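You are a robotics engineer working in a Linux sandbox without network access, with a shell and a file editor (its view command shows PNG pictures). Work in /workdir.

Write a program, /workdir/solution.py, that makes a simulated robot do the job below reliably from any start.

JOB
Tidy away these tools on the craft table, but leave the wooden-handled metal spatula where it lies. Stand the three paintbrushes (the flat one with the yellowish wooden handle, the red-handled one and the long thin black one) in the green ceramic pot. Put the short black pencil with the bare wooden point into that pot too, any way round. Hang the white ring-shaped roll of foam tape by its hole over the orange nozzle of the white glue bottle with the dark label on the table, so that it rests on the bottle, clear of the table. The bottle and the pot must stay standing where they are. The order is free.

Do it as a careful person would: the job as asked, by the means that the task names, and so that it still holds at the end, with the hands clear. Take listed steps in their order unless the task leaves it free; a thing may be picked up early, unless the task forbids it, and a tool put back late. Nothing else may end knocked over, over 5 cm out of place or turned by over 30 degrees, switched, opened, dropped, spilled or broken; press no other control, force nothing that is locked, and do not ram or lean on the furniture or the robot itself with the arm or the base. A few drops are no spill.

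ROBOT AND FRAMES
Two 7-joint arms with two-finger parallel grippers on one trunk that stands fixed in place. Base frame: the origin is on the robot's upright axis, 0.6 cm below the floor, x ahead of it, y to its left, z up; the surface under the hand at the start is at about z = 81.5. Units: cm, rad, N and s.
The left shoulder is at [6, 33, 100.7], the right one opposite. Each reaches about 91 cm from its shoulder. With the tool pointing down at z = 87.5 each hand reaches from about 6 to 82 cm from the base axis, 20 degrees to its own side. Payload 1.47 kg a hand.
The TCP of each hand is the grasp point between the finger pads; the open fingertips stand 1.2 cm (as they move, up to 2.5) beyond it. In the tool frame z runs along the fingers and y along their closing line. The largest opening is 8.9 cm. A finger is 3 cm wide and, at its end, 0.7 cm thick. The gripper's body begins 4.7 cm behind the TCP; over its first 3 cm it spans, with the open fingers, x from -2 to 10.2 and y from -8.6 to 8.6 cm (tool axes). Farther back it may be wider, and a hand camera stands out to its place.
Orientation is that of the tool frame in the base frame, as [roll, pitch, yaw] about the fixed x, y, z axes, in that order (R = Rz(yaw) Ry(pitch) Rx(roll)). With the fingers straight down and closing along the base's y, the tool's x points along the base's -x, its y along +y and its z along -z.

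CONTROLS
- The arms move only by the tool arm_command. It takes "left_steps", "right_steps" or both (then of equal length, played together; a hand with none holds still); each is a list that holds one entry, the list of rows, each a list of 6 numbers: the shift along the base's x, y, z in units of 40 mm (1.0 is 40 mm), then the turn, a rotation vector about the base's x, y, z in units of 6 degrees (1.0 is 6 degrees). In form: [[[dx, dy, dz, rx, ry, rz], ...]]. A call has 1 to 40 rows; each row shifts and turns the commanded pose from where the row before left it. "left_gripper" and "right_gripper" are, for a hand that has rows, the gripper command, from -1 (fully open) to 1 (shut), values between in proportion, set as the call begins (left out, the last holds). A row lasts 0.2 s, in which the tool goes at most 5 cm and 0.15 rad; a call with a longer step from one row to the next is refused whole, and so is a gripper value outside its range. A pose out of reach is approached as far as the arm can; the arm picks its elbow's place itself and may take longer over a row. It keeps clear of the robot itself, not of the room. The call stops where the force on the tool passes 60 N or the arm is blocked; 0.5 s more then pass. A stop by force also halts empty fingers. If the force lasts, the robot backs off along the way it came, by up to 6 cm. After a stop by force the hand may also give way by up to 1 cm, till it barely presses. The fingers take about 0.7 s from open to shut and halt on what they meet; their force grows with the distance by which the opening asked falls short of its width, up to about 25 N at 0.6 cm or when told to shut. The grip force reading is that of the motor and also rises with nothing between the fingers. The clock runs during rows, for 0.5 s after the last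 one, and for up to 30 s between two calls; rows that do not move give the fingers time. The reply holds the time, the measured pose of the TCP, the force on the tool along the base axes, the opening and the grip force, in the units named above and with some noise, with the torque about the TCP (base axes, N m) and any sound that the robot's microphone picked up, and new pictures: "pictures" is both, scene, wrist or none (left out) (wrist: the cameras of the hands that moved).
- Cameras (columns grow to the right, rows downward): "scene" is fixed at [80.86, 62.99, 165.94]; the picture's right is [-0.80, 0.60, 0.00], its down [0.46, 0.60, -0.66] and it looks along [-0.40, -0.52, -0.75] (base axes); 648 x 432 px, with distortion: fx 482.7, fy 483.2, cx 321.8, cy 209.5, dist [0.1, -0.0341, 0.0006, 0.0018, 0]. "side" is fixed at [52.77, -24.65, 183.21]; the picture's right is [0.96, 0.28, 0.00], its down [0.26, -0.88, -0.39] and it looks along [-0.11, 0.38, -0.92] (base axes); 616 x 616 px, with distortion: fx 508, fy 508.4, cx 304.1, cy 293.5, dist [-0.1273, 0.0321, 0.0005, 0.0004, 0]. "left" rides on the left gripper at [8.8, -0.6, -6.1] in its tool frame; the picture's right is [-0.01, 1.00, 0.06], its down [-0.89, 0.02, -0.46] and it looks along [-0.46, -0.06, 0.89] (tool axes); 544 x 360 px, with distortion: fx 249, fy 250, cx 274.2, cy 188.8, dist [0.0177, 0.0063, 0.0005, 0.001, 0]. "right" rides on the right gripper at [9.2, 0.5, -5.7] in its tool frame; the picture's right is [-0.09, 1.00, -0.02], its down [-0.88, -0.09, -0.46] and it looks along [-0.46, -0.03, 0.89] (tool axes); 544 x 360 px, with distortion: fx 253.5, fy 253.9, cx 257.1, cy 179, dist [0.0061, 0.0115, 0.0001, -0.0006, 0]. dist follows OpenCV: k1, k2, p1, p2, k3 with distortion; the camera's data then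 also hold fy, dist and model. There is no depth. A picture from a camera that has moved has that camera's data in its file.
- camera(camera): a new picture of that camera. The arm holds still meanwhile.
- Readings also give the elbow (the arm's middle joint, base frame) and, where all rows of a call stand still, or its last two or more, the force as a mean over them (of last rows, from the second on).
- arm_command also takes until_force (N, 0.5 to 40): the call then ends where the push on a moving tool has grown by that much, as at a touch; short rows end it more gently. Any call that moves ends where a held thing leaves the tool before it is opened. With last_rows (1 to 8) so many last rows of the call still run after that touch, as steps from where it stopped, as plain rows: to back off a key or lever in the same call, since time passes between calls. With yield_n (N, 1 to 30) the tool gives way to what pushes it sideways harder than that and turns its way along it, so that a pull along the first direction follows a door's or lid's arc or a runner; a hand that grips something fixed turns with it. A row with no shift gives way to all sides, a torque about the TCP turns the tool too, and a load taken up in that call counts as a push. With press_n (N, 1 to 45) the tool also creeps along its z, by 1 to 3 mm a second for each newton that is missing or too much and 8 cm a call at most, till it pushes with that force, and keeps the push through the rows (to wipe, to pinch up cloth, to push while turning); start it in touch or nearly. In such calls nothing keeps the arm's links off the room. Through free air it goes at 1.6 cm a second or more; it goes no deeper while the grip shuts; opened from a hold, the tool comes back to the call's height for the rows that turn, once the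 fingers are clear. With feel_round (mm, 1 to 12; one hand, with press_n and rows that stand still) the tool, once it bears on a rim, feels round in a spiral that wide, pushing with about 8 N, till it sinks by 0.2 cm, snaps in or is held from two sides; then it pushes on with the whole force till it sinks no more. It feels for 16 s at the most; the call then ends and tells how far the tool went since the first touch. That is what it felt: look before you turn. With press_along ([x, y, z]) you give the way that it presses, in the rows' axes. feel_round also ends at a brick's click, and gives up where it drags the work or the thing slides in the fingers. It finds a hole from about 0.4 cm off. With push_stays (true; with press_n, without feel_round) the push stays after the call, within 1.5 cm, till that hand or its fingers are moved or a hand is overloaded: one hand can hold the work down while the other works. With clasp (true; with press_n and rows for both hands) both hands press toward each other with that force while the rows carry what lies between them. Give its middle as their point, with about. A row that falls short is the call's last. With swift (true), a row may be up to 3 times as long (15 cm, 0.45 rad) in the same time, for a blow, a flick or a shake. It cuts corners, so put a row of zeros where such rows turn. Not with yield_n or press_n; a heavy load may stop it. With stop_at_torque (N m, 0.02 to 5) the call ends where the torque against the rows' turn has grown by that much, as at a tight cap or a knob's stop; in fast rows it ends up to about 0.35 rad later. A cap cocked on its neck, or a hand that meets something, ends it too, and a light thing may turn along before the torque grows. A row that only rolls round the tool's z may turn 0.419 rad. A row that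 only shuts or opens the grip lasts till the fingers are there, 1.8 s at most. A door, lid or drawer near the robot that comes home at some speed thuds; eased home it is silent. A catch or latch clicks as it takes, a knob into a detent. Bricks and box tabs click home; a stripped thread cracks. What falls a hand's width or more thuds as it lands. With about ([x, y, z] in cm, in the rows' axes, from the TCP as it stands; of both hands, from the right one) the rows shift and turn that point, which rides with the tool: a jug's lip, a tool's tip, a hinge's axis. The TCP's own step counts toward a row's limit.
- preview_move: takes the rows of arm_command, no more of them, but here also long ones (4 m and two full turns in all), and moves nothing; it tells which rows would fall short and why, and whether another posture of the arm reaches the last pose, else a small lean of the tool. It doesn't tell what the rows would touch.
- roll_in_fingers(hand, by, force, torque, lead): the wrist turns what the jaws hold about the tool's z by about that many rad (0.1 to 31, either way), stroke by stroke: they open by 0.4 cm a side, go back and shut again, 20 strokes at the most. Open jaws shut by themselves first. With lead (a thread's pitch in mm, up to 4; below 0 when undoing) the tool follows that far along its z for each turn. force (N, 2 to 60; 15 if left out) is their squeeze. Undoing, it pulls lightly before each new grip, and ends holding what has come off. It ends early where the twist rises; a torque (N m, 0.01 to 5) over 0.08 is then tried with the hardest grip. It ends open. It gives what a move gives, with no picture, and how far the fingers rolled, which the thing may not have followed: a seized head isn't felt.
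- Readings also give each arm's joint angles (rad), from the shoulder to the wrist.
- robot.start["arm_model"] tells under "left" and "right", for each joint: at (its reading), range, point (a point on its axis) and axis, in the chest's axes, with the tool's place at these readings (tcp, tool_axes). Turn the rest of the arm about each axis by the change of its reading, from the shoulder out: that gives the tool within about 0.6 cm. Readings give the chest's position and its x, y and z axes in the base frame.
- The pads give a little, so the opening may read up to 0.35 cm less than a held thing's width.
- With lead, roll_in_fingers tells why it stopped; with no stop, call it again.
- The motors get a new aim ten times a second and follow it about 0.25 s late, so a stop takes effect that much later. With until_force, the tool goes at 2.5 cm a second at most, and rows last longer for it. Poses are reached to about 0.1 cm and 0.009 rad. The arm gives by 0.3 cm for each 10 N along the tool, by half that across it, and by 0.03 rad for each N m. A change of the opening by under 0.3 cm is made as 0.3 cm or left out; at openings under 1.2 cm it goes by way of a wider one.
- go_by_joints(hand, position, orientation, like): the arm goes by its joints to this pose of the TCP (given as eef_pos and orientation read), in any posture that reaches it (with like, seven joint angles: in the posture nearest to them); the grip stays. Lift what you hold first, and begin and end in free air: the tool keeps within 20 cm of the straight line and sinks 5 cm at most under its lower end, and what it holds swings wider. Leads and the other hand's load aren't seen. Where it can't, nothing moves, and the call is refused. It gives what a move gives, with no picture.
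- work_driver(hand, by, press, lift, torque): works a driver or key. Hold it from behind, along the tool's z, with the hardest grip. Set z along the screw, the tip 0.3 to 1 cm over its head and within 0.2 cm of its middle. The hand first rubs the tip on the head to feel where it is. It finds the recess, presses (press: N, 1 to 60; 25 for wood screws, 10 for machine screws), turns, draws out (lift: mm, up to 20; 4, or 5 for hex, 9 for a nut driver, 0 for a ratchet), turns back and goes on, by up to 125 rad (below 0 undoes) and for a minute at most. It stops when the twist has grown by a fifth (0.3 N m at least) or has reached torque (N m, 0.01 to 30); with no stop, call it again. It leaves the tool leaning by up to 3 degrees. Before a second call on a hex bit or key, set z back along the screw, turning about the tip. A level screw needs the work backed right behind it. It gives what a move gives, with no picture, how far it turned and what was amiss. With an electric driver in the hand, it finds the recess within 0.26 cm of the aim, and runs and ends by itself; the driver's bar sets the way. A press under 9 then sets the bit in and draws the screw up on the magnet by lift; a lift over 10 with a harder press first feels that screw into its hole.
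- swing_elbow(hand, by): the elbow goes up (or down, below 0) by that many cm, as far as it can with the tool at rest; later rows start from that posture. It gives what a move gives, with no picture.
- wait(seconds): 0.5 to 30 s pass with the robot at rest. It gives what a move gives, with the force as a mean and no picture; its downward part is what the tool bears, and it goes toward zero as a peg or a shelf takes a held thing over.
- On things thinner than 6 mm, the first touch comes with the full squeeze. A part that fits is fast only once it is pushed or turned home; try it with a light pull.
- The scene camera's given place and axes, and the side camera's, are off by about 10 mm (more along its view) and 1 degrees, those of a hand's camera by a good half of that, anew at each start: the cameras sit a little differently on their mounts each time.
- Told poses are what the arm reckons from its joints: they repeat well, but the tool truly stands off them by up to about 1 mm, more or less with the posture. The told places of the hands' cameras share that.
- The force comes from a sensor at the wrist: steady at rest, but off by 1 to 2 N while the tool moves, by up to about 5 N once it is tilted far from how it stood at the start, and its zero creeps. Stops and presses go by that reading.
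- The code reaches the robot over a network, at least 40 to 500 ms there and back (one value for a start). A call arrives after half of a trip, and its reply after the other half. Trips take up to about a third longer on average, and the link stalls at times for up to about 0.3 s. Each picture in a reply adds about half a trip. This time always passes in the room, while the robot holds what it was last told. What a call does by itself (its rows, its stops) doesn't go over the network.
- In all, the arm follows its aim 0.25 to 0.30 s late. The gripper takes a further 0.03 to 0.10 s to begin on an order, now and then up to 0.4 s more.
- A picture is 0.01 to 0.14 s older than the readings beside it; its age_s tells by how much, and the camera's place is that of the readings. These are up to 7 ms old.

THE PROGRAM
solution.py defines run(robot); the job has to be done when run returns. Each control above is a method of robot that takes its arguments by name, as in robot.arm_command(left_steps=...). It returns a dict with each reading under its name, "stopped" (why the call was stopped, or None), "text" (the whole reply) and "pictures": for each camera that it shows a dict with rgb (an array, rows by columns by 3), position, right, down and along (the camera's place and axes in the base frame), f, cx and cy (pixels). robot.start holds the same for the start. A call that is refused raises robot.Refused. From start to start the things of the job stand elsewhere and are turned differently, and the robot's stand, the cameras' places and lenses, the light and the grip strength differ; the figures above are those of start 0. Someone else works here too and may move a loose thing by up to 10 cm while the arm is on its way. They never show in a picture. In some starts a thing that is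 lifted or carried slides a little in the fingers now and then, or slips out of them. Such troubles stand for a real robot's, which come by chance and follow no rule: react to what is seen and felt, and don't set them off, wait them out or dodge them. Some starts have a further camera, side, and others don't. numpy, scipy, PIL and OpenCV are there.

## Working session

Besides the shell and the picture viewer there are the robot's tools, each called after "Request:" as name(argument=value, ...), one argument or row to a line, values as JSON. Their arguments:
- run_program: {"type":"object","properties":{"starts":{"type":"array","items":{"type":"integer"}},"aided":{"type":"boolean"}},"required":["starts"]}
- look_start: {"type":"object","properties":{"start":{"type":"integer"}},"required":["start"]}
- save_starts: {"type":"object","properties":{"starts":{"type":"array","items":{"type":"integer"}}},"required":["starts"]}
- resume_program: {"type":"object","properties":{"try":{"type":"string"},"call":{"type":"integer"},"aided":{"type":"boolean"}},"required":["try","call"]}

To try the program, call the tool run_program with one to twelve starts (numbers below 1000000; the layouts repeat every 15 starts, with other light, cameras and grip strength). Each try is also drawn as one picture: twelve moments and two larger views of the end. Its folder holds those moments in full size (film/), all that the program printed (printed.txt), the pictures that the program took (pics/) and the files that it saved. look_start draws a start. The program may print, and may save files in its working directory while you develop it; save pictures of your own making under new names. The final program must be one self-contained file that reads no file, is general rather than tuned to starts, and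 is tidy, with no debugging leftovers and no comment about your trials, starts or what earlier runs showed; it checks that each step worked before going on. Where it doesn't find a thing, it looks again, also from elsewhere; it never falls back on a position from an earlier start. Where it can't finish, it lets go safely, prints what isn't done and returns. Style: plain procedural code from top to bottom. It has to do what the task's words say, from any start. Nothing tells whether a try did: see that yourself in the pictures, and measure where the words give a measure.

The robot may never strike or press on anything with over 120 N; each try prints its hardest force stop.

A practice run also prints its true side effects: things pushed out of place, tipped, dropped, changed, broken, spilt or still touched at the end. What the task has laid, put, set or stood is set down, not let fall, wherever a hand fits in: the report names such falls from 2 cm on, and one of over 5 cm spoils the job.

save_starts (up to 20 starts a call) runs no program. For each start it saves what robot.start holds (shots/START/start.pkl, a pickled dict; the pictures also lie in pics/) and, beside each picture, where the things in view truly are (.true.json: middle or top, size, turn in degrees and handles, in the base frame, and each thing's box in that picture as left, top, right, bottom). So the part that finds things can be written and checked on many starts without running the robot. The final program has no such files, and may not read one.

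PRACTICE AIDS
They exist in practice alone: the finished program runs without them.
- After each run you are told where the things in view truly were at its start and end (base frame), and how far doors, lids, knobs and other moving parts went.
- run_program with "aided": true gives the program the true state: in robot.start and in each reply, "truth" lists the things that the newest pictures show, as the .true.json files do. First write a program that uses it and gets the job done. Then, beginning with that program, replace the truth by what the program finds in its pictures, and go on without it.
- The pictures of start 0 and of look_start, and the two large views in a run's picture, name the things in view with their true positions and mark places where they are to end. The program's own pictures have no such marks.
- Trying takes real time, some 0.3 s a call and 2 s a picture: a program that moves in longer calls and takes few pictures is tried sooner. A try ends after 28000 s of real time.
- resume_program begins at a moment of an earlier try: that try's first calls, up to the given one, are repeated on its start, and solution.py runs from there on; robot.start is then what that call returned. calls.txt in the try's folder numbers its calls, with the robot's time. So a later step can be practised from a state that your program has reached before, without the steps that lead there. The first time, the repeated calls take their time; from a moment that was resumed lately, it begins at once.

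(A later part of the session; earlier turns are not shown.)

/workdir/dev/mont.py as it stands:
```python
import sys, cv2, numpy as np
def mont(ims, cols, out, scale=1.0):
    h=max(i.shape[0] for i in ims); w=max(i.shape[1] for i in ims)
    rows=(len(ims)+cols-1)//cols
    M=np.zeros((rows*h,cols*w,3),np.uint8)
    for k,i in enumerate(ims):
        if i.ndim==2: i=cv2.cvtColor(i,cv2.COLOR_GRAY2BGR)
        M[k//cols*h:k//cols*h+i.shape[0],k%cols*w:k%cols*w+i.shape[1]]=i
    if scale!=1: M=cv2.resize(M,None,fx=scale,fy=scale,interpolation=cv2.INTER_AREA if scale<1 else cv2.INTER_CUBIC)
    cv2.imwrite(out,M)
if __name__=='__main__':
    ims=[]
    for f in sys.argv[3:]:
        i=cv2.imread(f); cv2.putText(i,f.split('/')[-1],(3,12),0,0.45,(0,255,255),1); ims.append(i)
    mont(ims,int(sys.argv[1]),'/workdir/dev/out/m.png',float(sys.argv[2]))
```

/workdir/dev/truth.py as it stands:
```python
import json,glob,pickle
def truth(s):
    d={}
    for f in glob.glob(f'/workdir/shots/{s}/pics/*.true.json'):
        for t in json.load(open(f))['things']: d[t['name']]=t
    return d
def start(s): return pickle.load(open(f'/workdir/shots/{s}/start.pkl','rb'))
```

```bash
mkdir -p /workdir/src; cd /workdir/dev; cat > cal0.py <<'E'
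import pickle, numpy as np, cv2, itertools, time, sys
from scipy.spatial.transform import Rotation
from scipy.optimize import least_squares
from types import SimpleNamespace as NS
from mont import mont
def make_view(name,p):
    v=NS(name=name,rgb=p['rgb'],told_place=np.array(p['position']),told_axes=np.array([p['right'],p['down'],p['along']]),
       K=np.array([[p['f'],0,p['cx']],[0,p.get('fy',p['f']),p['cy']],[0,0,1.]]),dist=np.array(p.get('dist',np.zeros(5)),float))
    mount(v,np.zeros(6)); return v
def mount(v,m):
    v.axes=Rotation.from_rotvec(m[3:]).as_matrix()@v.told_axes; v.place=v.told_place+m[:3]@v.told_axes
def project(v,P):
    c=(P-v.place)@v.axes.T; z=np.maximum(c[...,2],1e-3)
    x,y=np.clip(c[...,0]/z,-2,2),np.clip(c[...,1]/z,-2,2); r=x*x+y*y; k1,k2,p1,p2,k3=v.dist; f=1+r*(k1+r*(k2+r*k3))
    return np.stack([(x*f+2*p1*x*y+p2*(r+2*x*x))*v.K[0,0]+v.K[0,2],(y*f+p1*(r+2*y*y)+2*p2*x*y)*v.K[1,1]+v.K[1,2]],-1)
def local_rays(v,px):
    n=cv2.undistortPoints(np.asarray(px,float).reshape(-1,1,2),v.K,v.dist).reshape(-1,2)
    return np.c_[n,np.ones(len(n))]
def hit(v,r,z):
    d=r@v.axes; return v.place+d*((z-v.place[2])/d[:,2])[:,None]
def grid(z,s=0.125,xr=(20,105),yr=(-60,60)):
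    X,Y=np.meshgrid(np.arange(*xr,s),np.arange(*yr,s),indexing='ij')
    return np.stack([X,Y,np.full_like(X,z)],-1)
def sample(v,im,P):
    uv=project(v,P).astype(np.float32); return cv2.remap(im,uv,None,cv2.INTER_LINEAR)
def calibrate(views,z0):
    sift=cv2.SIFT_create(1200,contrastThreshold=0.02,enable_precise_upscale=True)
    for v in views:
        k,v.desc=sift.detectAndCompute(cv2.cvtColor(v.rgb,cv2.COLOR_RGB2GRAY),None)
        v.rays=local_rays(v,[p.pt for p in k])
    pairs=[]
    bf=cv2.BFMatcher()
    for a,b in itertools.combinations(views,2):
        m=[(p.queryIdx,p.trainIdx) for p,q in bf.knnMatch(a.desc,b.desc,2) if p.distance<0.75*q.distance]
        if len(m)<10: continue
        i,j=np.array(m).T
        d=(hit(a,a.rays[i],z0)-hit(b,b.rays[j],z0))[:,:2]
        ok=np.linalg.norm(d,axis=1)<4
        if ok.sum()>=10: pairs.append((a,b,a.rays[i[ok]],b.rays[j[ok]]))
    def res(x):
        for v in views: mount(v,x[1:7] if v.name=='left' else x[7:])
        r=[(hit(a,ra,x[0])-hit(b,rb,x[0]))[:,:2].ravel()/0.08 for a,b,ra,rb in pairs]
        return np.concatenate(r+[x[1:]/np.tile([.5]*3+[.01]*3,2)])
    s=least_squares(res,np.r_[z0,np.zeros(12)],loss='soft_l1')
    s=least_squares(res,s.x,loss='cauchy'); r=res(s.x)
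    print(len(pairs),len(r)//2,'med',np.median(np.abs(r))*0.08,s.x.round(3))
    return s.x
def load(run):
    L=pickle.load(open(f'/workdir/runs/{run}/log.pkl','rb'))
    T={t['name']:t for t in L[0]['truth']}
    views=[make_view(n,p) for st in L for n,p in st['pictures'].items() if n in('left','right')]
    return T,views
if __name__=='__main__':
  for s in (1,2,3,5):
    T,views=load(f'005_start{s}'); zt=T['brush pot']['foot_top_z'][0]
    t=time.time(); x=calibrate(views,zt+0.5); print('true',zt,time.time()-t)
    G=grid(x[0]+0.3); acc=0;W=0
    for v in views[2:]:
        im=v.rgb.astype(np.float32); im=im/np.median(im[60:280,150:400].reshape(-1,3),0)*80
        w=np.ones(im.shape[:2],np.float32); w[265:]=0
        w=sample(v,w,G)*(30/np.linalg.norm(G-v.place,axis=-1))**16
        acc=acc+sample(v,im,G)*w[...,None]; W=W+w
    cv2.imwrite(f'out/o{s}.png',np.clip(acc/(W[...,None]+1e-12),0,255)[...,::-1].astype(np.uint8))
E
python3 cal0.py; python3 mont.py 2 0.85 out/o{1,2,3,5}.png
```

```text
116 18803 med 0.03540904362958486 [ 8.4191e+01 -4.6100e-01 -2.7700e-01  4.0400e-01  1.0000e-03  3.0000e-03
 -2.0000e-03  2.8200e-01  3.1400e-01 -8.6000e-02  6.0000e-03 -2.0000e-03
 -0.0000e+00]
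true 84.2 4.054506063461304
115 15372 med 0.05845545629106219 [ 7.1738e+01  4.6300e-01  3.0700e-01 -1.3000e-02 -0.0000e+00  8.0000e-03
  6.0000e-03  2.3400e-01 -2.8000e-02 -9.4900e-01 -4.0000e-03 -1.5000e-02
 -4.0000e-03]
true 71.7 4.1252546310424805
116 21416 med 0.040252540907729895 [ 8.5232e+01  3.0000e-02 -3.9800e-01 -7.7200e-01  1.0000e-03  5.0000e-03
  1.0000e-03  2.0400e-01 -4.3000e-02 -7.2700e-01  9.0000e-03 -0.0000e+00
  2.0000e-03]
true 85.1 4.217329978942871
113 15579 med 0.03887804712115539 [ 7.998e+01  1.770e-01  1.500e-01  3.480e-01 -1.000e-03 -9.000e-03
 -0.000e+00  4.100e-01 -1.600e-01 -1.760e-01 -2.000e-03 -5.000e-03
 -4.000e-03]
true 80.0 3.2427265644073486
```

View /workdir/dev/out/m.png

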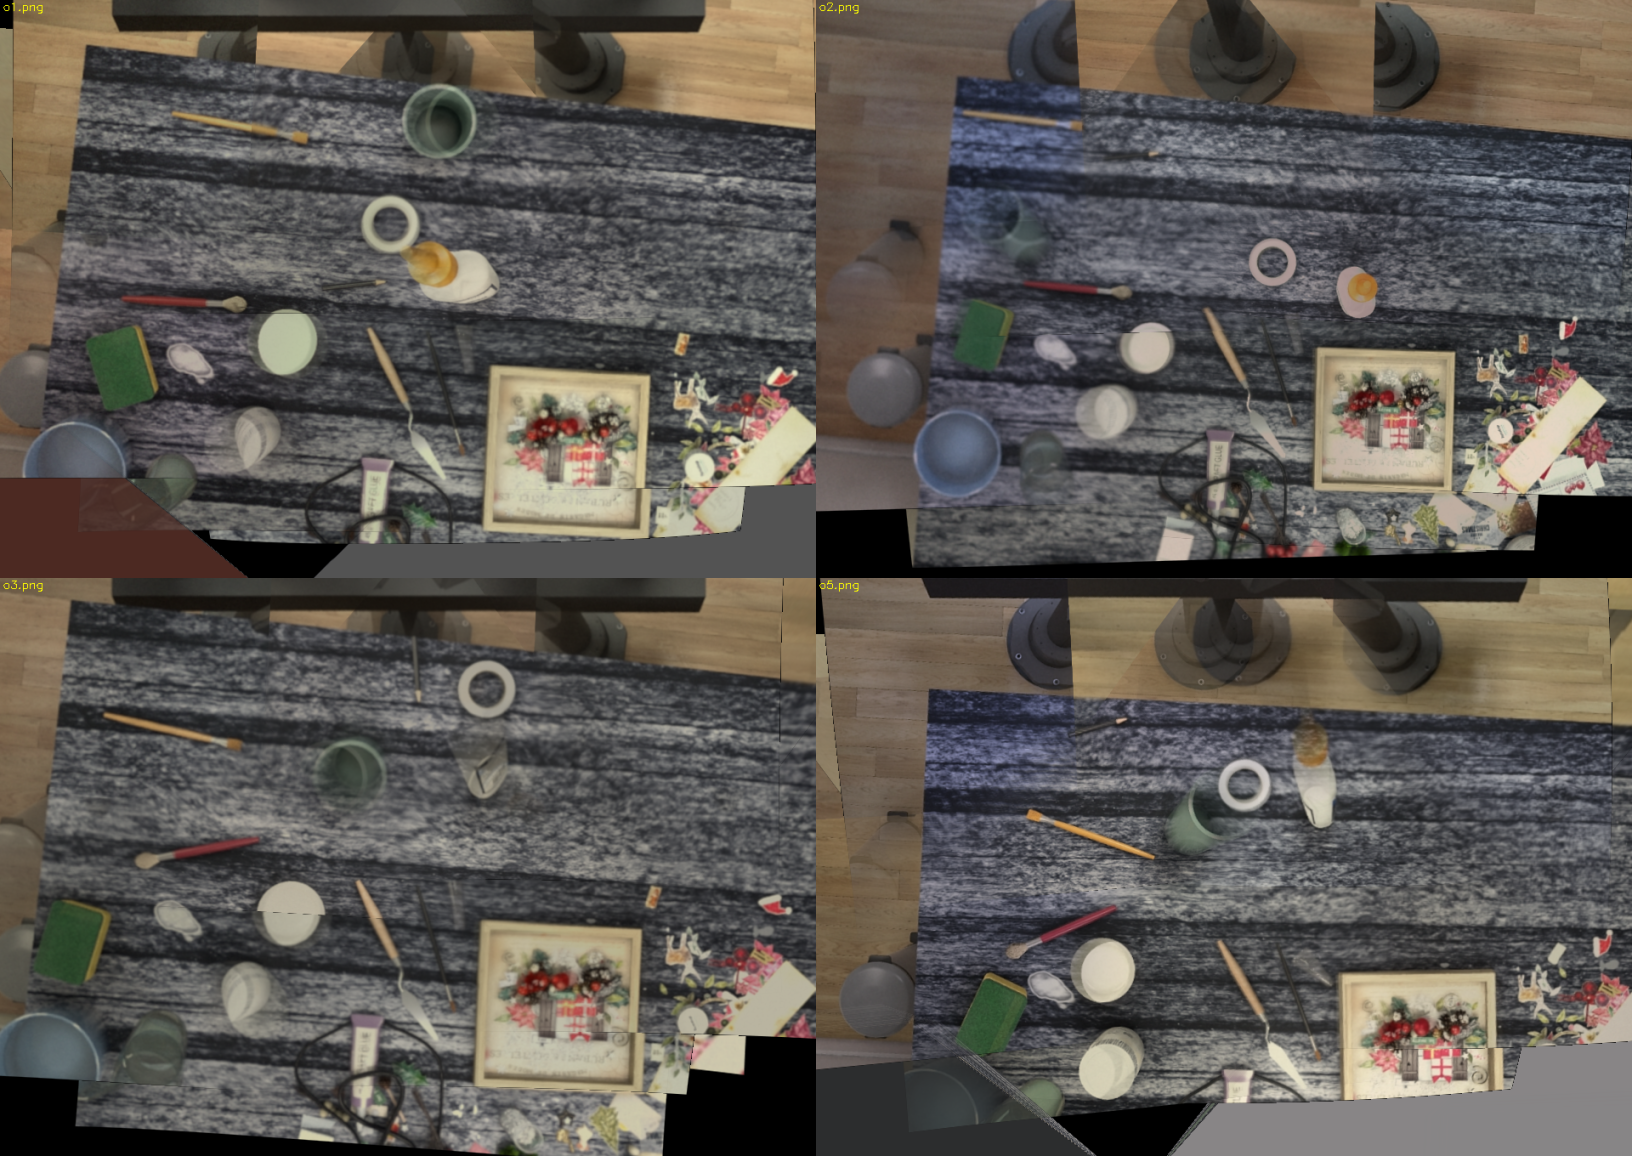

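```bash
cd /workdir/src; cat > 10_head.py <<'E'
"""Tidy the craft table: pencil and brushes into the pot, tape ring onto the glue bottle.

Lengths are in cm, angles in rad, all in the base frame. A pose is
[x, y, z, roll, pitch, yaw]: roll is pi with the fingers down, yaw is the side on which
the hand's camera sits, and a pitch below zero points the fingers toward that side.
"""
import itertools
from types import SimpleNamespace as Record

import cv2
import numpy as np
from scipy import ndimage
from scipy.optimize import least_squares, minimize
from scipy.spatial.transform import Rotation

PI = np.pi
UP = np.array([0.0, 0.0, 1.0])
SIDE = {"left": 1, "right": -1}

FULL_OPENING = 8.89
FINGER_END = 2.5          # fingertips beyond the TCP when nearly shut
FINGER_HALF_WIDTH = 1.5
CAMERA_DOWN = -0.47       # pitch at which a hand's camera looks straight down
TRAVEL_HEIGHT = 32.0      # an empty hand travels this high over the table
LOOK_HEIGHT = 25.0        # lowest height from which to look without knowing what is below
HOVER = 9.0               # height over a grasp for the last look


class Trouble(Exception):
    """A step did not work out."""


# ---------------------------------------------------------------- geometry

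def wrap(angle):
    return (angle + PI) % (2 * PI) - PI


def norm(vectors):
    return np.sqrt(np.sum(np.square(vectors), axis=-1))


def unit(vectors):
    return vectors / np.maximum(norm(vectors), 1e-9)[..., None]


def heading(angle):
    """Level unit vectors for angles about the upright axis."""
    return np.stack([np.cos(angle), np.sin(angle), np.zeros_like(angle)], axis=-1)


def bearing(vectors):
    return np.arctan2(vectors[..., 1], vectors[..., 0])


def tool_axes(poses):
    return Rotation.from_euler("xyz", poses[..., 3:]).as_matrix()


def pose_for(place, pitch, yaw, point=(0.0, 0.0, 0.0)):
    """The pose that brings a point given in the tool's frame to a place."""
    pose = np.array([0.0, 0.0, 0.0, PI, pitch, yaw])
    pose[:3] = place - tool_axes(pose) @ point
    return pose


def shifted(pose, shift):
    return np.concatenate([pose[:3] + shift, pose[3:]])


def in_tool(pose, points):
    return (points - pose[:3]) @ tool_axes(pose)


def in_base(pose, points):
    return pose[:3] + points @ tool_axes(pose).T


def segment_distance(points, start, end):
    way = end - start
    share = np.clip((points - start) @ way / (way @ way), 0.0, 1.0)
    return norm(points - start - share[..., None] * way)


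E
cat > 20_arm.py <<'E'
# ---------------------------------------------------------------- model of the arms

def arm_model(start, hand):
    model = start["arm_model"][hand]
    chest, axes = np.array(start["chest position"]), np.array(start["chest axes"])
    return Record(at=np.array(model["at"]), limits=np.array(model["range"]),
                  points=chest + model["point"] @ axes, axes=unit(model["axis"] @ axes),
                  tcp=chest + model["tcp"] @ axes, tool=(model["tool_axes"] @ axes).T)


def arm_shape(arm, joints):
    """TCP, tool axes, joint points and joint axes for each row of joint angles."""
    turn = np.tile(np.eye(3), (len(joints), 1, 1))
    place = np.tile(arm.points[0], (len(joints), 1))
    links = np.diff(np.vstack([arm.points, arm.tcp]), axis=0)
    points, axes = [], []
    for axis, link, angle in zip(arm.axes, links, (joints - arm.at).T[..., None, None]):
        points.append(place)
        axes.append(turn @ axis)
        cross = np.cross(np.eye(3), axis)
        turn = turn @ (np.eye(3) + np.sin(angle) * cross + (1 - np.cos(angle)) * (cross @ cross))
        place = place + turn @ link
    return Record(tcp=place, tool=turn, points=np.stack(points, 1), axes=np.stack(axes, 1))


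def reach(arm, joints, poses, rounds, keep_elbow=False):
    """Joint angles that reach the poses by the least change, as the robot chooses them."""
    goal = tool_axes(poses)
    for _ in range(rounds):
        shape = arm_shape(arm, joints)
        twist = Rotation.from_matrix(goal @ shape.tool.transpose(0, 2, 1)).as_rotvec()
        error = np.hstack([(poses[:, :3] - shape.tcp) / 100, twist])
        sweep = np.cross(shape.axes, (shape.tcp[:, None] - shape.points) / 100)
        effect = np.concatenate([sweep, shape.axes], axis=2)
        if keep_elbow:
            effect[:, 2] = 0.0
        damped = effect.transpose(0, 2, 1) @ effect + 1e-4 * np.eye(6)
        step = (effect @ np.linalg.solve(damped, error[..., None]))[..., 0]
        joints = joints + step / np.maximum(1.0, norm(step) / 0.5)[:, None]
    return joints


def posture(arm, poses, swivel=0.0):
    """Joint angles for the poses with the elbow up and the third joint at swivel."""
    hand_sign = np.sign(arm.axes[0, 2])
    toward = bearing(poses[:, :3] - arm.points[0])
    joints = np.tile([0.0, 0.0, 0.0, 1.7, 0.0, 1.45, 0.0], (len(poses), 1))
    joints[:, 0] = hand_sign * toward - swivel
    joints[:, 2] = swivel
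    joints[:, 6] = hand_sign * (toward - poses[:, 5])
    joints = reach(arm, joints, poses, 16, keep_elbow=True)
    joints[:, 6] = wrap(joints[:, 6])
    return joints


def hand_balls(opening):
    """Balls (x, y, z, radius in the tool's frame) that cover the hand at an opening."""
    balls = [(0, 0, -7, 2.6), (-4, 0, -9.7, 2.5), (6, 0, -10.3, 1.5), (9, 0, -7.2, 2.7),
             (0, 0, -17, 4.6), (0, 0, -21, 4.4), (0, 0, -25, 4.8)]
    for side in (-1, 1):
        inner = opening / 2
        balls += [(x, side * (inner + 0.35), 2.05, 0.5) for x in (-1.1, 0, 1.1)]
        balls += [(x, side * (inner + 0.6), z, 0.7) for x in (-0.9, 0.9) for z in (1, 0, -1, -2)]
        balls += [(0, side * (inner + 2.3), -3, 1.2), (0, side * (inner + 4.3), -4.7, 1.2),
                  (0, side * 1.7, -3.6, 1.5), (0, side * 3.2, -7, 2.6),
                  (0, side * 2.2, -10, 3.4), (0, side * 2, -13.5, 3.7)]
    return np.array(balls, dtype=float)


def body_balls(shape, balls):
    """Centres and radii of balls over the arm's links and of those riding on the tool."""
    elbow, wrist = shape.points[:, 3], shape.points[:, 4]
    forearm = shape.axes[:, 4] * np.sign(np.sum(shape.axes[:, 4] * (wrist - elbow), 1))[:, None]
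    links = [elbow + across * shape.axes[:, 3] for across in (-6, 0, 6)]
    links += [wrist - back * forearm for back in (28, 23, 18, 13)]
    links += [wrist - back * forearm + across * shape.axes[:, 5]
              for back in (9, 4.5, 0) for across in (-4.5, 0, 4.5)]
    riding = shape.tcp[:, None] + balls[..., :3] @ shape.tool.transpose(0, 2, 1)
    centres = np.concatenate([np.stack(links, 1), riding], axis=1)
    return centres, np.concatenate([np.full(len(links), 4.8), balls[:, 3]])


# ---------------------------------------------------------------- judging a way

def pot_distance(pot, points):
    """Distance from the wall of the pot."""
    wall = (pot.radius - pot.inner) / 2
    aside = np.abs(norm(points[..., :2] - pot.top[:2]) - pot.inner - wall) - wall
    over = points[..., 2] - pot.top[2]
    return np.where(over > 0, np.hypot(np.maximum(aside, 0), over), aside)


def room_around(job, points, ignore):
    """Distance from everything that stands on the table, but for the thing to ignore."""
    cell = np.rint((points - job.clutter.corner) / job.clutter.step).astype(int)
    cell = np.clip(cell, 0, np.array(job.clutter.distance.shape) - 1)
    distances = [job.clutter.distance[cell[..., 0], cell[..., 1], cell[..., 2]]]
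    distances += [segment_distance(points, *ends) - 1.0 for ends in job.standing]
    if job.pot and ignore != "pot":
        distances.append(pot_distance(job.pot, points))
    if job.bottle and ignore != "bottle":
        top, tall = job.bottle.top, job.bottle.top[2] - job.table
        for below, radius in ((0.02, 0.04), (0.2, 0.1), (0.47, 0.2)):
            distances.append(segment_distance(points, top - below * tall * UP, top - tall * UP)
                             - radius * tall)
    return np.min(distances, axis=0)


def strain(job, hand, joints, poses, balls, ignore=None):
    """A cost that grows near joint limits and obstacles; infinite where a posture won't do."""
    arm = job.arms[hand]
    shape = arm_shape(arm, joints)
    low = np.maximum(arm.limits[:, 0], [-2.4, -1.6, -1.9, 0.5, -3.1, -0.9, -3.1])
    high = np.minimum(arm.limits[:, 1], [2.4, 1.5, 1.9, 2.85, 3.1, 2.5, 3.1])
    slack = np.minimum(joints - low, high - joints).min(axis=1)
    centres, radii = body_balls(shape, balls)
    room = (room_around(job, centres, ignore) - radii).min(axis=1)
    bulky = radii > 2.0
    room = np.minimum(room, (centres[:, bulky, 2] - radii[bulky]).min(axis=1) - job.table)
    cost = 10 * np.maximum(0.3 - slack, 0) + np.maximum(2.5 - room, 0) ** 2
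    fine = (norm(shape.tcp - poses[:, :3]) < 0.3) & (slack > 0.08) & (room > job.least_room)
    return np.where(fine, cost, np.inf)


def rehearse(job, hand, joints, ways, balls, ignore=None):
    """Follow many ways (way, waypoint, pose) in the model: their costs and last joint angles."""
    ways = np.asarray(ways)
    joints = np.array(np.broadcast_to(joints, (len(ways), 7)))
    costs = np.zeros(len(ways))
    for leg in range(ways.shape[1] - 1):
        start, change = ways[:, leg], ways[:, leg + 1] - ways[:, leg]
        steps = np.ceil(np.maximum(norm(change[:, :3]) / 2.0, norm(change[:, 3:]) / 0.15))
        for step in range(1, int(steps.max()) + 1):
            going = np.isfinite(costs) & (step <= steps)
            if not going.any():
                break
            poses = start[going] + change[going] * (step / steps[going])[:, None]
            joints[going] = reach(job.arms[hand], joints[going], poses, 2)
            costs[going] = np.maximum(costs[going],
                                      strain(job, hand, joints[going], poses, balls, ignore))
    return costs, joints


E
cat > 30_move.py <<'E'
# ---------------------------------------------------------------- moving

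def pose_now(job, hand):
    pose = np.array(job.reading[hand + "_eef_pos"] + job.reading[hand + "_orientation"])
    pose[3] %= 2 * PI
    return pose


def joints_now(job, hand):
    return np.array(job.reading[hand + "_joint angles"])


def opening_now(job, hand):
    return job.reading[hand + "_grip_width"]


def rows_along(start, way, stride, swing):
    """Rows of arm_command that lead from a pose through the poses of a way."""
    start = np.append(start[:5], way[0][5] + wrap(start[5] - way[0][5]))
    poses = [start]
    for goal in way:
        change = goal - poses[-1]
        count = max(1, int(np.ceil(max(norm(change[:3]) / stride, norm(change[3:]) / swing))))
        poses.extend(np.linspace(poses[-1], goal, count + 1)[1:])
    poses = np.array(poses)
    turns = Rotation.from_euler("xyz", poses[:, 3:])
    return np.hstack([np.diff(poses[:, :3], axis=0) / 4,
                      (turns[1:] * turns[:-1].inv()).as_rotvec(degrees=True) / 6]).tolist()


def command(job, hand, rows, **options):
    """Play rows, up to the first stop; tells why it stopped, or None."""
    for first in range(0, len(rows), 40):
        job.reading = job.robot.arm_command(**{hand + "_steps": [rows[first:first + 40]]}, **options)
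        if job.reading["stopped"]:
            break
    return job.reading["stopped"]


def move(job, hand, way, stride=3.5):
    """Go through free air along a way, and make sure that the hand arrives."""
    stopped = command(job, hand, rows_along(pose_now(job, hand), way, stride, 0.12))
    miss = pose_now(job, hand) - way[-1]
    if norm(miss[:3]) > 0.6 or norm(wrap(miss[3:])) > 0.06:
        raise Trouble(f"the {hand} hand did not arrive ({stopped or 'out of reach'})")


def feel(job, hand, goal, stride, force):
    """Go slowly toward a pose; tells whether a touch ended the move."""
    rows = rows_along(pose_now(job, hand), [goal], stride, 0.05)
    return bool(command(job, hand, rows, until_force=force))


def set_opening(job, hand, opening):
    command(job, hand, [[0.0] * 6], **{hand + "_gripper": 1 - 2 * opening / FULL_OPENING})


def aloft(job, hand, pose):
    """The pose at travelling height over a pose, drawn in as far as the reach demands."""
    high = shifted(pose, max(0.0, job.table + TRAVEL_HEIGHT - pose[2]) * UP)
    high[4] = np.clip(high[4], -0.55, 0.55)
    fingers, shoulder = tool_axes(high)[:, 2], job.arms[hand].points[0]
    for _ in range(40):
        stretch = high[:3] - 24.7 * fingers - shoulder
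        wrist = stretch - 7.6 * unit(stretch - (stretch @ fingers) * fingers)
        if norm(wrist) < 61.0:
            break
        high[:3] -= heading(bearing(wrist))
    return high


def rise(job, hand):
    pose = pose_now(job, hand)
    if pose[2] < job.table + TRAVEL_HEIGHT - 2.5:
        move(job, hand, [aloft(job, hand, pose)])


def jump(job, hand, pose, joints):
    """Change to a pose and a posture, high over the table."""
    job.reading = job.robot.go_by_joints(hand=hand, position=pose[:3].tolist(),
                                         orientation=wrap(pose[3:]).tolist(), like=joints.tolist())
    if norm(pose_now(job, hand)[:3] - pose[:3]) > 1.0:
        raise Trouble(f"the {hand} arm did not change its posture ({job.reading['stopped']})")


def park(job, hand):
    place = np.array([32.0, 48.0 * SIDE[hand], job.table + TRAVEL_HEIGHT + 3])
    if norm(pose_now(job, hand)[:2] - place[:2]) > 2.0:
        rise(job, hand)
        pose = pose_for(place, CAMERA_DOWN / 2, 0.4 * SIDE[hand])
        jump(job, hand, pose, posture(job.arms[hand], pose[None])[0])


def travel(job, hand, pose, joints):
    """Bring an empty hand to a high pose, with the other one out of its way."""
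    park(job, "left" if hand == "right" else "right")
    rise(job, hand)
    try:
        jump(job, hand, pose, joints)
    except job.robot.Refused:
        place = np.array([46.0, 20.0 * SIDE[hand], job.table + TRAVEL_HEIGHT + 3])
        between = pose_for(place, 0.0, 0.0)
        jump(job, hand, between, posture(job.arms[hand], between[None])[0])
        jump(job, hand, pose, joints)


E
cat > ../dev/exp1.py <<'E'
# ---- experiment with truth
import pickle, time
NAMES={'flat':'flat paintbrush','red':'soft dusting brush','fine':'fine paintbrush','pencil':'black pencil','ring':'foam tape roll'}
LOG=[]
TR={}
def upd(r):
    for t in r.get('truth',[]): TR[t['name']]=t
def snap(job,cam,tag):
    r=job.robot.camera(camera=cam); upd(r)
    LOG.append(dict(tag=tag,pictures=r['pictures'],truth=r.get('truth'),reading={k:v for k,v in job.reading.items() if k not in('pictures','truth','arm_model')}))
    return {t['name']:t for t in r.get('truth',[])}
def true_rod(job,k):
    t=TR[NAMES[k]]; u=heading(np.radians(t['yaw'])); L=t['size'][0]
    if k=='pencil': u=-u
    return Record(kind=k,foot=np.array(t['centre'])-u*L/2,along=u,length=L,radius=t['size'][2]/2)
def rod_grasp(job,rod,side,lean,at):
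    yaw=bearing(rod.along*side); pitch=side*lean
    corner=np.array([side*FINGER_HALF_WIDTH*min(1,lean/0.3),0,FINGER_END])
    spot=rod.foot+at*rod.along
    g=pose_for(np.array([spot[0],spot[1],job.table]),pitch,yaw,corner)
    g[2]=job.table+FINGER_END*np.cos(pitch)+FINGER_HALF_WIDTH*abs(np.sin(pitch))
    return g
def rod_in_pot(job,held,toward,tilt,short=0):
    side=np.sign(held.along[0]); pitch=wrap(-PI/2+side*tilt-np.arctan2(held.along[2],held.along[0]))
    yaw=toward if side>0 else toward+PI
    over=pose_for(job.pot.top+3*UP,pitch,yaw,held.foot)
    floor=np.append(job.pot.top[:2],job.table+0.9+short)-(job.pot.inner-1.1)*heading(toward)
    return over,pose_for(floor,pitch,yaw,held.foot)
def carry_rod(job,hand,joints,start,held,tilt):
    balls=hand_balls(2.4)
    for short in np.arange(0,6,0.2):
        p=rod_in_pot(job,held,0.,tilt,short)[1]
        if (pot_distance(job.pot,in_base(p,balls[:,:3]))-balls[:,3]).min()>0.3: break
    load=np.vstack([balls,[[*(held.foot+s*held.along),0.7] for s in np.linspace(0.5,held.length-0.5,12)]])
    ways=[];base=[]
    for toward,turns,high in itertools.product(np.radians(np.arange(-120,121,20)),(-1,0,1),(0,8,16,24)):
        over,down=rod_in_pot(job,held,toward,tilt,short)
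        over[5]=down[5]=start[5]+wrap(over[5]-start[5])+2*PI*turns
        if abs(over[5]-start[5])>5.8: continue
        up=shifted(start,high*UP); mid=shifted(over,max(0,high-12)*UP)
        ways.append([start,up,mid,over,down,shifted(down,-6*tool_axes(down)[:,2])]); base.append(0.05*high+0.2*abs(over[5]-start[5])+abs(toward))
    ways=np.array(ways)
    c1,q=rehearse(job,hand,joints,ways[:,:4],load)
    ok=np.flatnonzero(np.isfinite(c1))
    if not len(ok): return np.inf,None,short
    c2,q=rehearse(job,hand,q[ok],ways[ok,3:],balls,'pot')
    c=c1[ok]+c2+np.array(base)[ok]+2*short
    return c.min(),ways[ok[c.argmin()]],short
def plan_rod(job,rod,variants,tilt):
    best=(np.inf,)
    at=min(job.pot.top[2]-job.table+1.0,rod.length-1.1)
    for (side,lean,pref),hand in itertools.product(variants,SIDE):
        if pref>best[0]: continue
        g=rod_grasp(job,rod,side,lean,at if (lean or rod.kind!='pencil') else rod.length); hov=shifted(g,HOVER*UP); high=aloft(job,hand,hov)
        sw=np.array([0,-.5,.5]); q=posture(job.arms[hand],np.array([g]*3),sw)
        c0,qh=rehearse(job,hand,q,[[g,hov]]*3,hand_balls(2.6))
        c1,qr=rehearse(job,hand,qh,[[hov,high]]*3,hand_balls(2.6))
        c=np.maximum(c0,c1)+abs(sw); i=c.argmin()
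        if not np.isfinite(c[i]): continue
        held=Record(foot=in_tool(g,rod.foot),along=rod.along@tool_axes(g),length=rod.length)
        cc,way,short=carry_rod(job,hand,qh[i],hov,held,tilt)
        if c[i]+cc+pref<best[0]: best=(c[i]+cc+pref,Record(hand=hand,grasp=g,hover=hov,high=high,joints=qr[i],way=way,held=held,var=(side,lean),short=short))
    return best
def inhand(job,hand,k,held,tag):
    seen={}
    for c in ('scene',hand): seen.update(snap(job,c,f'{k} {tag} {hand}'))
    t=seen.get(NAMES[k]); p=pose_now(job,hand)
    if t: print('  ',tag,'centre off',(in_tool(p,np.array(t['centre']))-held.foot-held.along*held.length/2).round(2),'tilt',t['tilt'],'exp',np.degrees(np.arcsin((tool_axes(p)@held.along)[2])).round(),'w',opening_now(job,hand),'z',(np.array(t['foot_top_z'])-job.table).round(1),job.reading[hand+'_wrist_force'])
def run(robot):
    st=robot.start; upd(st)
    LOG.append(dict(tag='start',pictures=st['pictures'],truth=st['truth'],reading={k:v for k,v in st.items() if k not in('pictures','truth')}))
    job=Record(robot=robot,reading=st,arms={h:arm_model(st,h) for h in SIDE},table=TR['brush pot']['foot_top_z'][0],standing=[],least_room=0.4,
        clutter=Record(corner=np.zeros(3),step=1,distance=np.full((1,1,1),99.)))
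    t=TR['brush pot']; job.pot=Record(top=np.array(t['centre'][:2]+[t['foot_top_z'][1]]),radius=t['size'][0]/2,inner=t['size'][0]/2*0.87)
    t=TR['glue bottle']; job.bottle=Record(top=np.array(t['centre'][:2]+[t['foot_top_z'][1]]))
    try:
        for h in SIDE: park(job,h)
        zt=job.table
        for hand,s in (('right',-1),('left',1)):
            for x,y,z,pitch,yaw in [(46,26,35,-0.47,0),(46,8,35,-0.47,0),(38,8,25,-0.47,-0.9),(70,6,25,-0.47,0),(62,30,25,-0.47,0),(56,16,25,0.1,0),(42,30,25,-0.47,1.57)]:
                move(job,hand,[np.array([x,y*s,zt+z,PI,pitch,yaw*s])]); snap(job,hand,'survey')
            park(job,hand)
        rng=np.random.default_rng(int(st['left_eef_pos'][0]*100))
        for k in ('pencil','fine','flat','red'):
          for attempt in range(3):
            rod=true_rod(job,k); tilt=0.45 if k=='pencil' else 0.35
            var=[(-1,0.5),(-1,0.),(1,0.),(1,0.26)]; rng.shuffle(var)
            t0=time.time(); b=plan_rod(job,rod,[(a,l,20*i) for i,(a,l) in enumerate(var)],tilt)
            if len(b)==1: print(k,'no plan'); break
            p=b[1]; hand=p.hand
            print(k,hand,p.var,'cost',round(b[0],1),'short',p.short,'t',round(time.time()-t0,1),'toward',np.degrees(bearing(tool_axes(p.way[4])[:,2])).round(),'T',job.reading['t'])
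            try:
                travel(job,hand,p.high,p.joints)
                if np.abs(joints_now(job,hand)-p.joints).max()>0.1: print('   posture off',(joints_now(job,hand)-p.joints).round(2))
                set_opening(job,hand,2.6)
                move(job,hand,[p.hover]); snap(job,hand,f'{k} hover')
                if norm(true_rod(job,k).foot-rod.foot)>0.5: print('   MOVED',rod.foot,true_rod(job,k).foot); continue
                move(job,hand,[shifted(p.grasp,0.6*UP)],2.5)
                hit=feel(job,hand,shifted(p.grasp,-0.6*UP),0.08,3)
                f=job.reading[hand+'_wrist_force'][2]
                print('   touch',hit,(pose_now(job,hand)-p.grasp)[:3].round(2),job.reading[hand+'_wrist_force'])
                move(job,hand,[shifted(pose_now(job,hand),(0.03*max(f,0)+0.05)*UP)])
                snap(job,hand,f'{k} down')
                if norm(true_rod(job,k).foot-rod.foot)>0.5: print('   MOVED LATE',rod.foot,true_rod(job,k).foot); continue
                set_opening(job,hand,0); print('   shut',opening_now(job,hand),job.reading[hand+'_gripper_force'],(pose_now(job,hand)-p.grasp)[:3].round(2),job.reading[hand+'_wrist_force'])
                move(job,hand,[p.hover],2.5); inhand(job,hand,k,p.held,'lifted')
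                move(job,hand,p.way[:4]); inhand(job,hand,k,p.held,'over')
                hit=feel(job,hand,p.way[4],0.45,3); print('   in',job.reading['stopped'],(pose_now(job,hand)-p.way[4])[:3].round(2)); inhand(job,hand,k,p.held,'in')
                set_opening(job,hand,2.4); move(job,hand,[p.way[5]],2)
                rise(job,hand)
                for c in ('scene',hand): snap(job,c,f'{k} after')
                t=TR[NAMES[k]]; print('   end',(np.array(t['centre'])-job.pot.top).round(1),t['yaw'],t['tilt'],(np.array(t['foot_top_z'])-job.table).round(1))
                break
            except Trouble as e:
                print('   TROUBLE',e,opening_now(job,hand),pose_now(job,hand).round(1),job.reading['t']); set_opening(job,hand,2.6); rise(job,hand); snap(job,'scene','trouble'); print('   ',TR[NAMES[k]])
    finally:
        pickle.dump(LOG,open('log.pkl','wb'))
E
cd /workdir; cat src/10_head.py src/20_arm.py src/30_move.py dev/exp1.py > solution.py; python3 -c "import solution"
```

```text
(no output)
```

Request:
run_program(
  starts=[0],
  aided=true,
)

```text
start 0: the program ran to its end; ended at 54 s after 34 calls; force stops 0; side effects: none; picture: runs/006_start0/film.png
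truly, at the start (base frame, cm): paste spatula middle [74.7, 19.0, 82.3], turned -140.0 degrees; flat paintbrush middle [38.5, -9.3, 81.9], turned 84.0 degrees; brush pot middle [57.5, -11.4, 86.4], turned 96.0 degrees; soft dusting brush middle [67.4, -13.7, 82.0], turned 102.0 degrees; fine paintbrush middle [71.4, 24.5, 81.8], turned 30.0 degrees; black pencil middle [54.6, 9.4, 81.8], turned -113.0 degrees; foam tape roll middle [47.6, 17.5, 81.9], turned 48.0 degrees; glue bottle middle [49.9, 43.0, 90.0], turned -149.0 degrees
truly, at the end (base frame, cm): paste spatula middle [74.7, 19.0, 82.3], turned -140.0 degrees; flat paintbrush middle [38.5, -9.3, 81.9], turned 84.0 degrees; brush pot middle [57.5, -11.4, 86.4], turned 96.0 degrees; soft dusting brush middle [67.4, -13.7, 82.0], turned 102.0 degrees; fine paintbrush middle [71.4, 24.5, 81.8], turned 30.0 degrees; black pencil middle [54.6, 9.4, 81.8], turned -113.0 degrees; foam tape roll middle [47.6, 17.5, 81.9], turned 48.0 degrees; glue bottle middle [49.9, 43.0, 90.0], turned -149.0 degrees; paper hat cutout middle [53.4, 64.0, 81.6], turned 142.0 degrees; fox card middle [57.3, 60.2, 81.5], turned -34.0 degrees
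pencil no plan
fine no plan
flat no plan
red no plan
```

```bash
cd /workdir; cat > dev/t1.py <<'E'
import sys; sys.path.insert(0,'/workdir')
from solution import *
import solution as S
from truth import *
st=start(0); TR.update(truth(0))
job=Record(reading=st,arms={h:arm_model(st,h) for h in SIDE},table=TR['brush pot']['foot_top_z'][0],standing=[],least_room=0.4,clutter=Record(corner=np.zeros(3),step=1,distance=np.full((1,1,1),99.)))
t=TR['brush pot']; job.pot=Record(top=np.array(t['centre'][:2]+[t['foot_top_z'][1]]),radius=t['size'][0]/2,inner=t['size'][0]/2*0.87)
t=TR['glue bottle']; job.bottle=Record(top=np.array(t['centre'][:2]+[t['foot_top_z'][1]]))
rod=true_rod(job,'flat'); g=rod_grasp(job,rod,1,0,11); hand='right'
q=posture(job.arms[hand],g[None]); print(g,q,arm_shape(job.arms[hand],q).tcp,strain(job,hand,q,g[None],hand_balls(2.6)))
hov=shifted(g,9*UP); high=aloft(job,hand,hov); print(high, rehearse(job,hand,q,[[g,hov,high]],hand_balls(2.6)))
held=Record(foot=in_tool(g,rod.foot),along=rod.along@tool_axes(g),length=rod.length)
print(held, rod_in_pot(job,held,0.,0.35))
print(carry_rod(job,hand,q[0],hov,held,0.35))
print(plan_rod(job,rod,[(1,0,0)],0.35))
E
cd dev; python3 t1.py
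```

```text
[38.62020773 -8.15629982 84.          3.14159265  0.          1.46607657] [[ 0.81162159  1.63515591  0.          1.5073604  -2.10033882  3.14166382
  -1.44526443]] [[38.62020773 -8.15629982 84.        ]] [inf]
[ 38.62020773  -8.15629982 113.5          3.14159265   0.
   1.46607657] (array([inf]), array([[ 0.80001189,  1.5715047 ,  0.01289136,  1.57838131, -2.08982609,
         3.15652497, -1.42318895]]))
namespace(foot=array([-1.10000000e+01, -1.67515978e-15,  2.10000000e+00]), along=array([ 1.00000000e+00, -5.67215925e-18,  3.13326621e-33]), length=19.7) (array([ 59.29919319, -11.4       , 105.35318524,   3.14159265,
        -1.22079633,   0.        ]), array([ 57.13669319, -11.4       ,  93.45318524,   3.14159265,
        -1.22079633,   0.        ]))
(inf, None, np.float64(0.0))
(inf,)
```

```bash
cd /workdir; python3 - <<'E'
p='src/20_arm.py'; s=open(p).read()
s=s.replace("""    return Record(tcp=place, tool=turn, points=np.stack(points, 1), axes=np.stack(axes, 1))""","""    return Record(tcp=place, tool=turn @ arm.tool,
                  points=np.stack(points, axis=1), axes=np.stack(axes, axis=1))""")
open(p,'w').write(s)
E
cat src/10_head.py src/20_arm.py src/30_move.py dev/exp1.py > solution.py; cd dev; python3 t1.py | head -3
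```

```text
[38.62020773 -8.15629982 84.          3.14159265  0.          1.46607657] [[ 6.51035231e-01  7.74319216e-03  0.00000000e+00  2.43685133e+00
  -8.51320246e-05  6.96904885e-01 -8.14969018e-01]] [[38.62020773 -8.15629982 84.        ]] [0.]
[ 38.62020773  -8.15629982 113.5          3.14159265   0.
```

Request:
run_program(
  starts=[0],
  aided=true,
)

```text
start 0: the program ran to its end; ended at 154 s after 103 calls; force stops 0; side effects: none; picture: runs/007_start0/film.png
truly, at the start (base frame, cm): paste spatula middle [74.7, 19.0, 82.3], turned -140.0 degrees; flat paintbrush middle [38.5, -9.3, 81.9], turned 84.0 degrees; brush pot middle [57.5, -11.4, 86.4], turned 96.0 degrees; soft dusting brush middle [67.4, -13.7, 82.0], turned 102.0 degrees; fine paintbrush middle [71.4, 24.5, 81.8], turned 30.0 degrees; black pencil middle [54.6, 9.4, 81.8], turned -113.0 degrees; foam tape roll middle [47.6, 17.5, 81.9], turned 48.0 degrees; glue bottle middle [49.9, 43.0, 90.0], turned -149.0 degrees
truly, at the end (base frame, cm): paste spatula middle [74.7, 19.0, 82.3], turned -140.0 degrees; flat paintbrush middle [59.9, -12.6, 90.6], turned -16.0 degrees; brush pot middle [57.9, -11.5, 86.4], turned 96.0 degrees; soft dusting brush middle [67.4, -13.7, 82.0], turned 102.0 degrees; fine paintbrush middle [60.0, -11.6, 90.0], turned -17.0 degrees; black pencil middle [57.9, -12.2, 85.7], turned -172.0 degrees; foam tape roll middle [47.6, 17.5, 81.9], turned 48.0 degrees; glue bottle middle [49.9, 43.0, 90.0], turned -149.0 degrees; small sorting dish middle [69.9, 5.7, 82.9], turned -73.0 degrees; sponge middle [77.6, -17.6, 83.1]; snow paint jar lid middle [82.7, -0.3, 87.6], turned -123.0 degrees; snow paint jar middle [82.7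, -0.3, 84.5], turned -123.0 degrees
pencil left (1, 0.0) cost 1.4 short 0.4 t 0.3 toward -0.0 T 56.0
   touch True [ 0.06 -0.01  0.05] [-0.4, -0.3, 0.3]
   shut 0.72 24.9 [ 0.07 -0.02  0.12] [-0.2, 0.0, -0.2]
   lifted centre off [0.07 0.08 0.06] tilt 0 exp 0.0 w 0.72 z [8.8 9.6] [-0.3, 0.0, -0.6]
   over centre off [-0.03  0.01  0.08] tilt 64 exp 64.0 w 0.72 z [12.5 21.3] [1.4, 1.0, -1.4]
   in None [-0.06  0.07 -0.02]
   in centre off [ 0.02 -0.04  0.07] tilt 64 exp 64.0 w 0.72 z [1.1 9.9] [1.5, 0.7, -1.2]
   end [-0.2 -0.1 -5.7] 177.0 49 [0.3 7.9]
fine left (1, 0.0) cost 0.6 short 0.0 t 0.2 toward -0.0 T 89.6
   touch True [-0.04 -0.02  0.05] [-0.2, -0.2, 0.1]
   shut 0.65 23.9 [-0.04 -0.02  0.06] [-0.4, 0.1, 0.0]
   lifted centre off [ 0.05 -0.   -0.13] tilt 1 exp -0.0 w 0.65 z [8.9 9.6] [0.0, -0.5, -0.8]
   over centre off [ 0.   -0.09 -0.03] tilt 70 exp 70.0 w 0.65 z [12.9 30.7] [1.8, 1.0, -1.5]
   in None [-0.07  0.04  0.03]
   in centre off [-0.01 -0.06  0.03] tilt 70 exp 70.0 w 0.65 z [ 0.8 18.6] [2.1, 0.9, -1.3]
   end [ 2.4  0.  -1.3] -1.0 57 [ 0.5 16.5]
flat left (1, 0.0) cost 0.7 short 0.0 t 0.3 toward -0.0 T 120.0
   touch True [ 0.01 -0.01  0.03] [0.0, -0.2, 0.1]
   shut 0.94 24.6 [ 0.01 -0.01  0.03] [-0.1, -0.3, -0.2]
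   lifted centre off [-0.03  0.03  0.09] tilt 9 exp 0.0 w 0.94 z [ 8.9 10. ] [0.3, -0.3, 0.5]
   over centre off [-0.11 -0.02 -0.09] tilt 70 exp 70.0 w 0.94 z [12.5 31.4] [1.5, 0.9, -1.5]
   in None [ 0.02 -0.06 -0.05]
   in centre off [-0.02 -0.06 -0.03] tilt 70 exp 70.0 w 0.94 z [ 0.6 19.5] [1.8, 1.1, -1.1]
   end [ 2.4 -1.2 -0.7] -16.0 59 [ 0.4 17.8]
red no plan
```

```bash
cd /workdir; cat runs/007_start0/printed.txt
```

```text
pencil left (1, 0.0) cost 1.4 short 0.4 t 0.3 toward -0.0 T 56.0
   touch True [ 0.06 -0.01  0.05] [-0.4, -0.3, 0.3]
   shut 0.72 24.9 [ 0.07 -0.02  0.12] [-0.2, 0.0, -0.2]
   lifted centre off [0.07 0.08 0.06] tilt 0 exp 0.0 w 0.72 z [8.8 9.6] [-0.3, 0.0, -0.6]
   over centre off [-0.03  0.01  0.08] tilt 64 exp 64.0 w 0.72 z [12.5 21.3] [1.4, 1.0, -1.4]
   in None [-0.06  0.07 -0.02]
   in centre off [ 0.02 -0.04  0.07] tilt 64 exp 64.0 w 0.72 z [1.1 9.9] [1.5, 0.7, -1.2]
   end [-0.2 -0.1 -5.7] 177.0 49 [0.3 7.9]
fine left (1, 0.0) cost 0.6 short 0.0 t 0.2 toward -0.0 T 89.6
   touch True [-0.04 -0.02  0.05] [-0.2, -0.2, 0.1]
   shut 0.65 23.9 [-0.04 -0.02  0.06] [-0.4, 0.1, 0.0]
   lifted centre off [ 0.05 -0.   -0.13] tilt 1 exp -0.0 w 0.65 z [8.9 9.6] [0.0, -0.5, -0.8]
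   over centre off [ 0.   -0.09 -0.03] tilt 70 exp 70.0 w 0.65 z [12.9 30.7] [1.8, 1.0, -1.5]
   in None [-0.07  0.04  0.03]
   in centre off [-0.01 -0.06  0.03] tilt 70 exp 70.0 w 0.65 z [ 0.8 18.6] [2.1, 0.9, -1.3]
   end [ 2.4  0.  -1.3] -1.0 57 [ 0.5 16.5]
flat left (1, 0.0) cost 0.7 short 0.0 t 0.3 toward -0.0 T 120.0
   touch True [ 0.01 -0.01  0.03] [0.0, -0.2, 0.1]
   shut 0.94 24.6 [ 0.01 -0.01  0.03] [-0.1, -0.3, -0.2]
   lifted centre off [-0.03  0.03  0.09] tilt 9 exp 0.0 w 0.94 z [ 8.9 10. ] [0.3, -0.3, 0.5]
   over centre off [-0.11 -0.02 -0.09] tilt 70 exp 70.0 w 0.94 z [12.5 31.4] [1.5, 0.9, -1.5]
   in None [ 0.02 -0.06 -0.05]
   in centre off [-0.02 -0.06 -0.03] tilt 70 exp 70.0 w 0.94 z [ 0.6 19.5] [1.8, 1.1, -1.1]
   end [ 2.4 -1.2 -0.7] -16.0 59 [ 0.4 17.8]
red no plan
```

```bash
cd /workdir; python3 - <<'E'
import pickle
L=pickle.load(open('runs/007_start0/log.pkl','rb'))
for l in L[15:]:
    T={t['name']:t for t in l['truth']}
    if 'scene' in l['pictures']: print(l['tag'],T.get('brush pot',{}).get('centre'),T.get('brush pot',{}).get('tilt'))
p='dev/exp1.py'; s=open(p).read()
s=s.replace("LOG=[]\n","LOG=[]\nimport builtins\ndef print(*a):\n    with open('dbg.txt','a') as f: builtins.print(*a,file=f)\n")
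s=s.replace("rng.shuffle(var)","var=[var[i] for i in rng.permutation(4)]; print('  want',var[0])")
open(p,'w').write(s)
E
cat src/10_head.py src/20_arm.py src/30_move.py dev/exp1.py > solution.py
```

```text
pencil lifted left [57.5, -11.4, 86.4] 0
pencil over left [57.5, -11.4, 86.4] 0
pencil in left [57.5, -11.4, 86.4] 0
pencil after [57.5, -11.4, 86.4] 0
fine lifted left [57.5, -11.4, 86.4] 0
fine over left [57.5, -11.4, 86.4] 0
fine in left [57.9, -11.5, 86.4] 0
fine after [57.9, -11.5, 86.4] 0
flat lifted left [57.9, -11.5, 86.4] 0
flat over left [57.9, -11.5, 86.4] 0
flat in left [57.9, -11.5, 86.4] 0
flat after [57.9, -11.5, 86.4] 0
```

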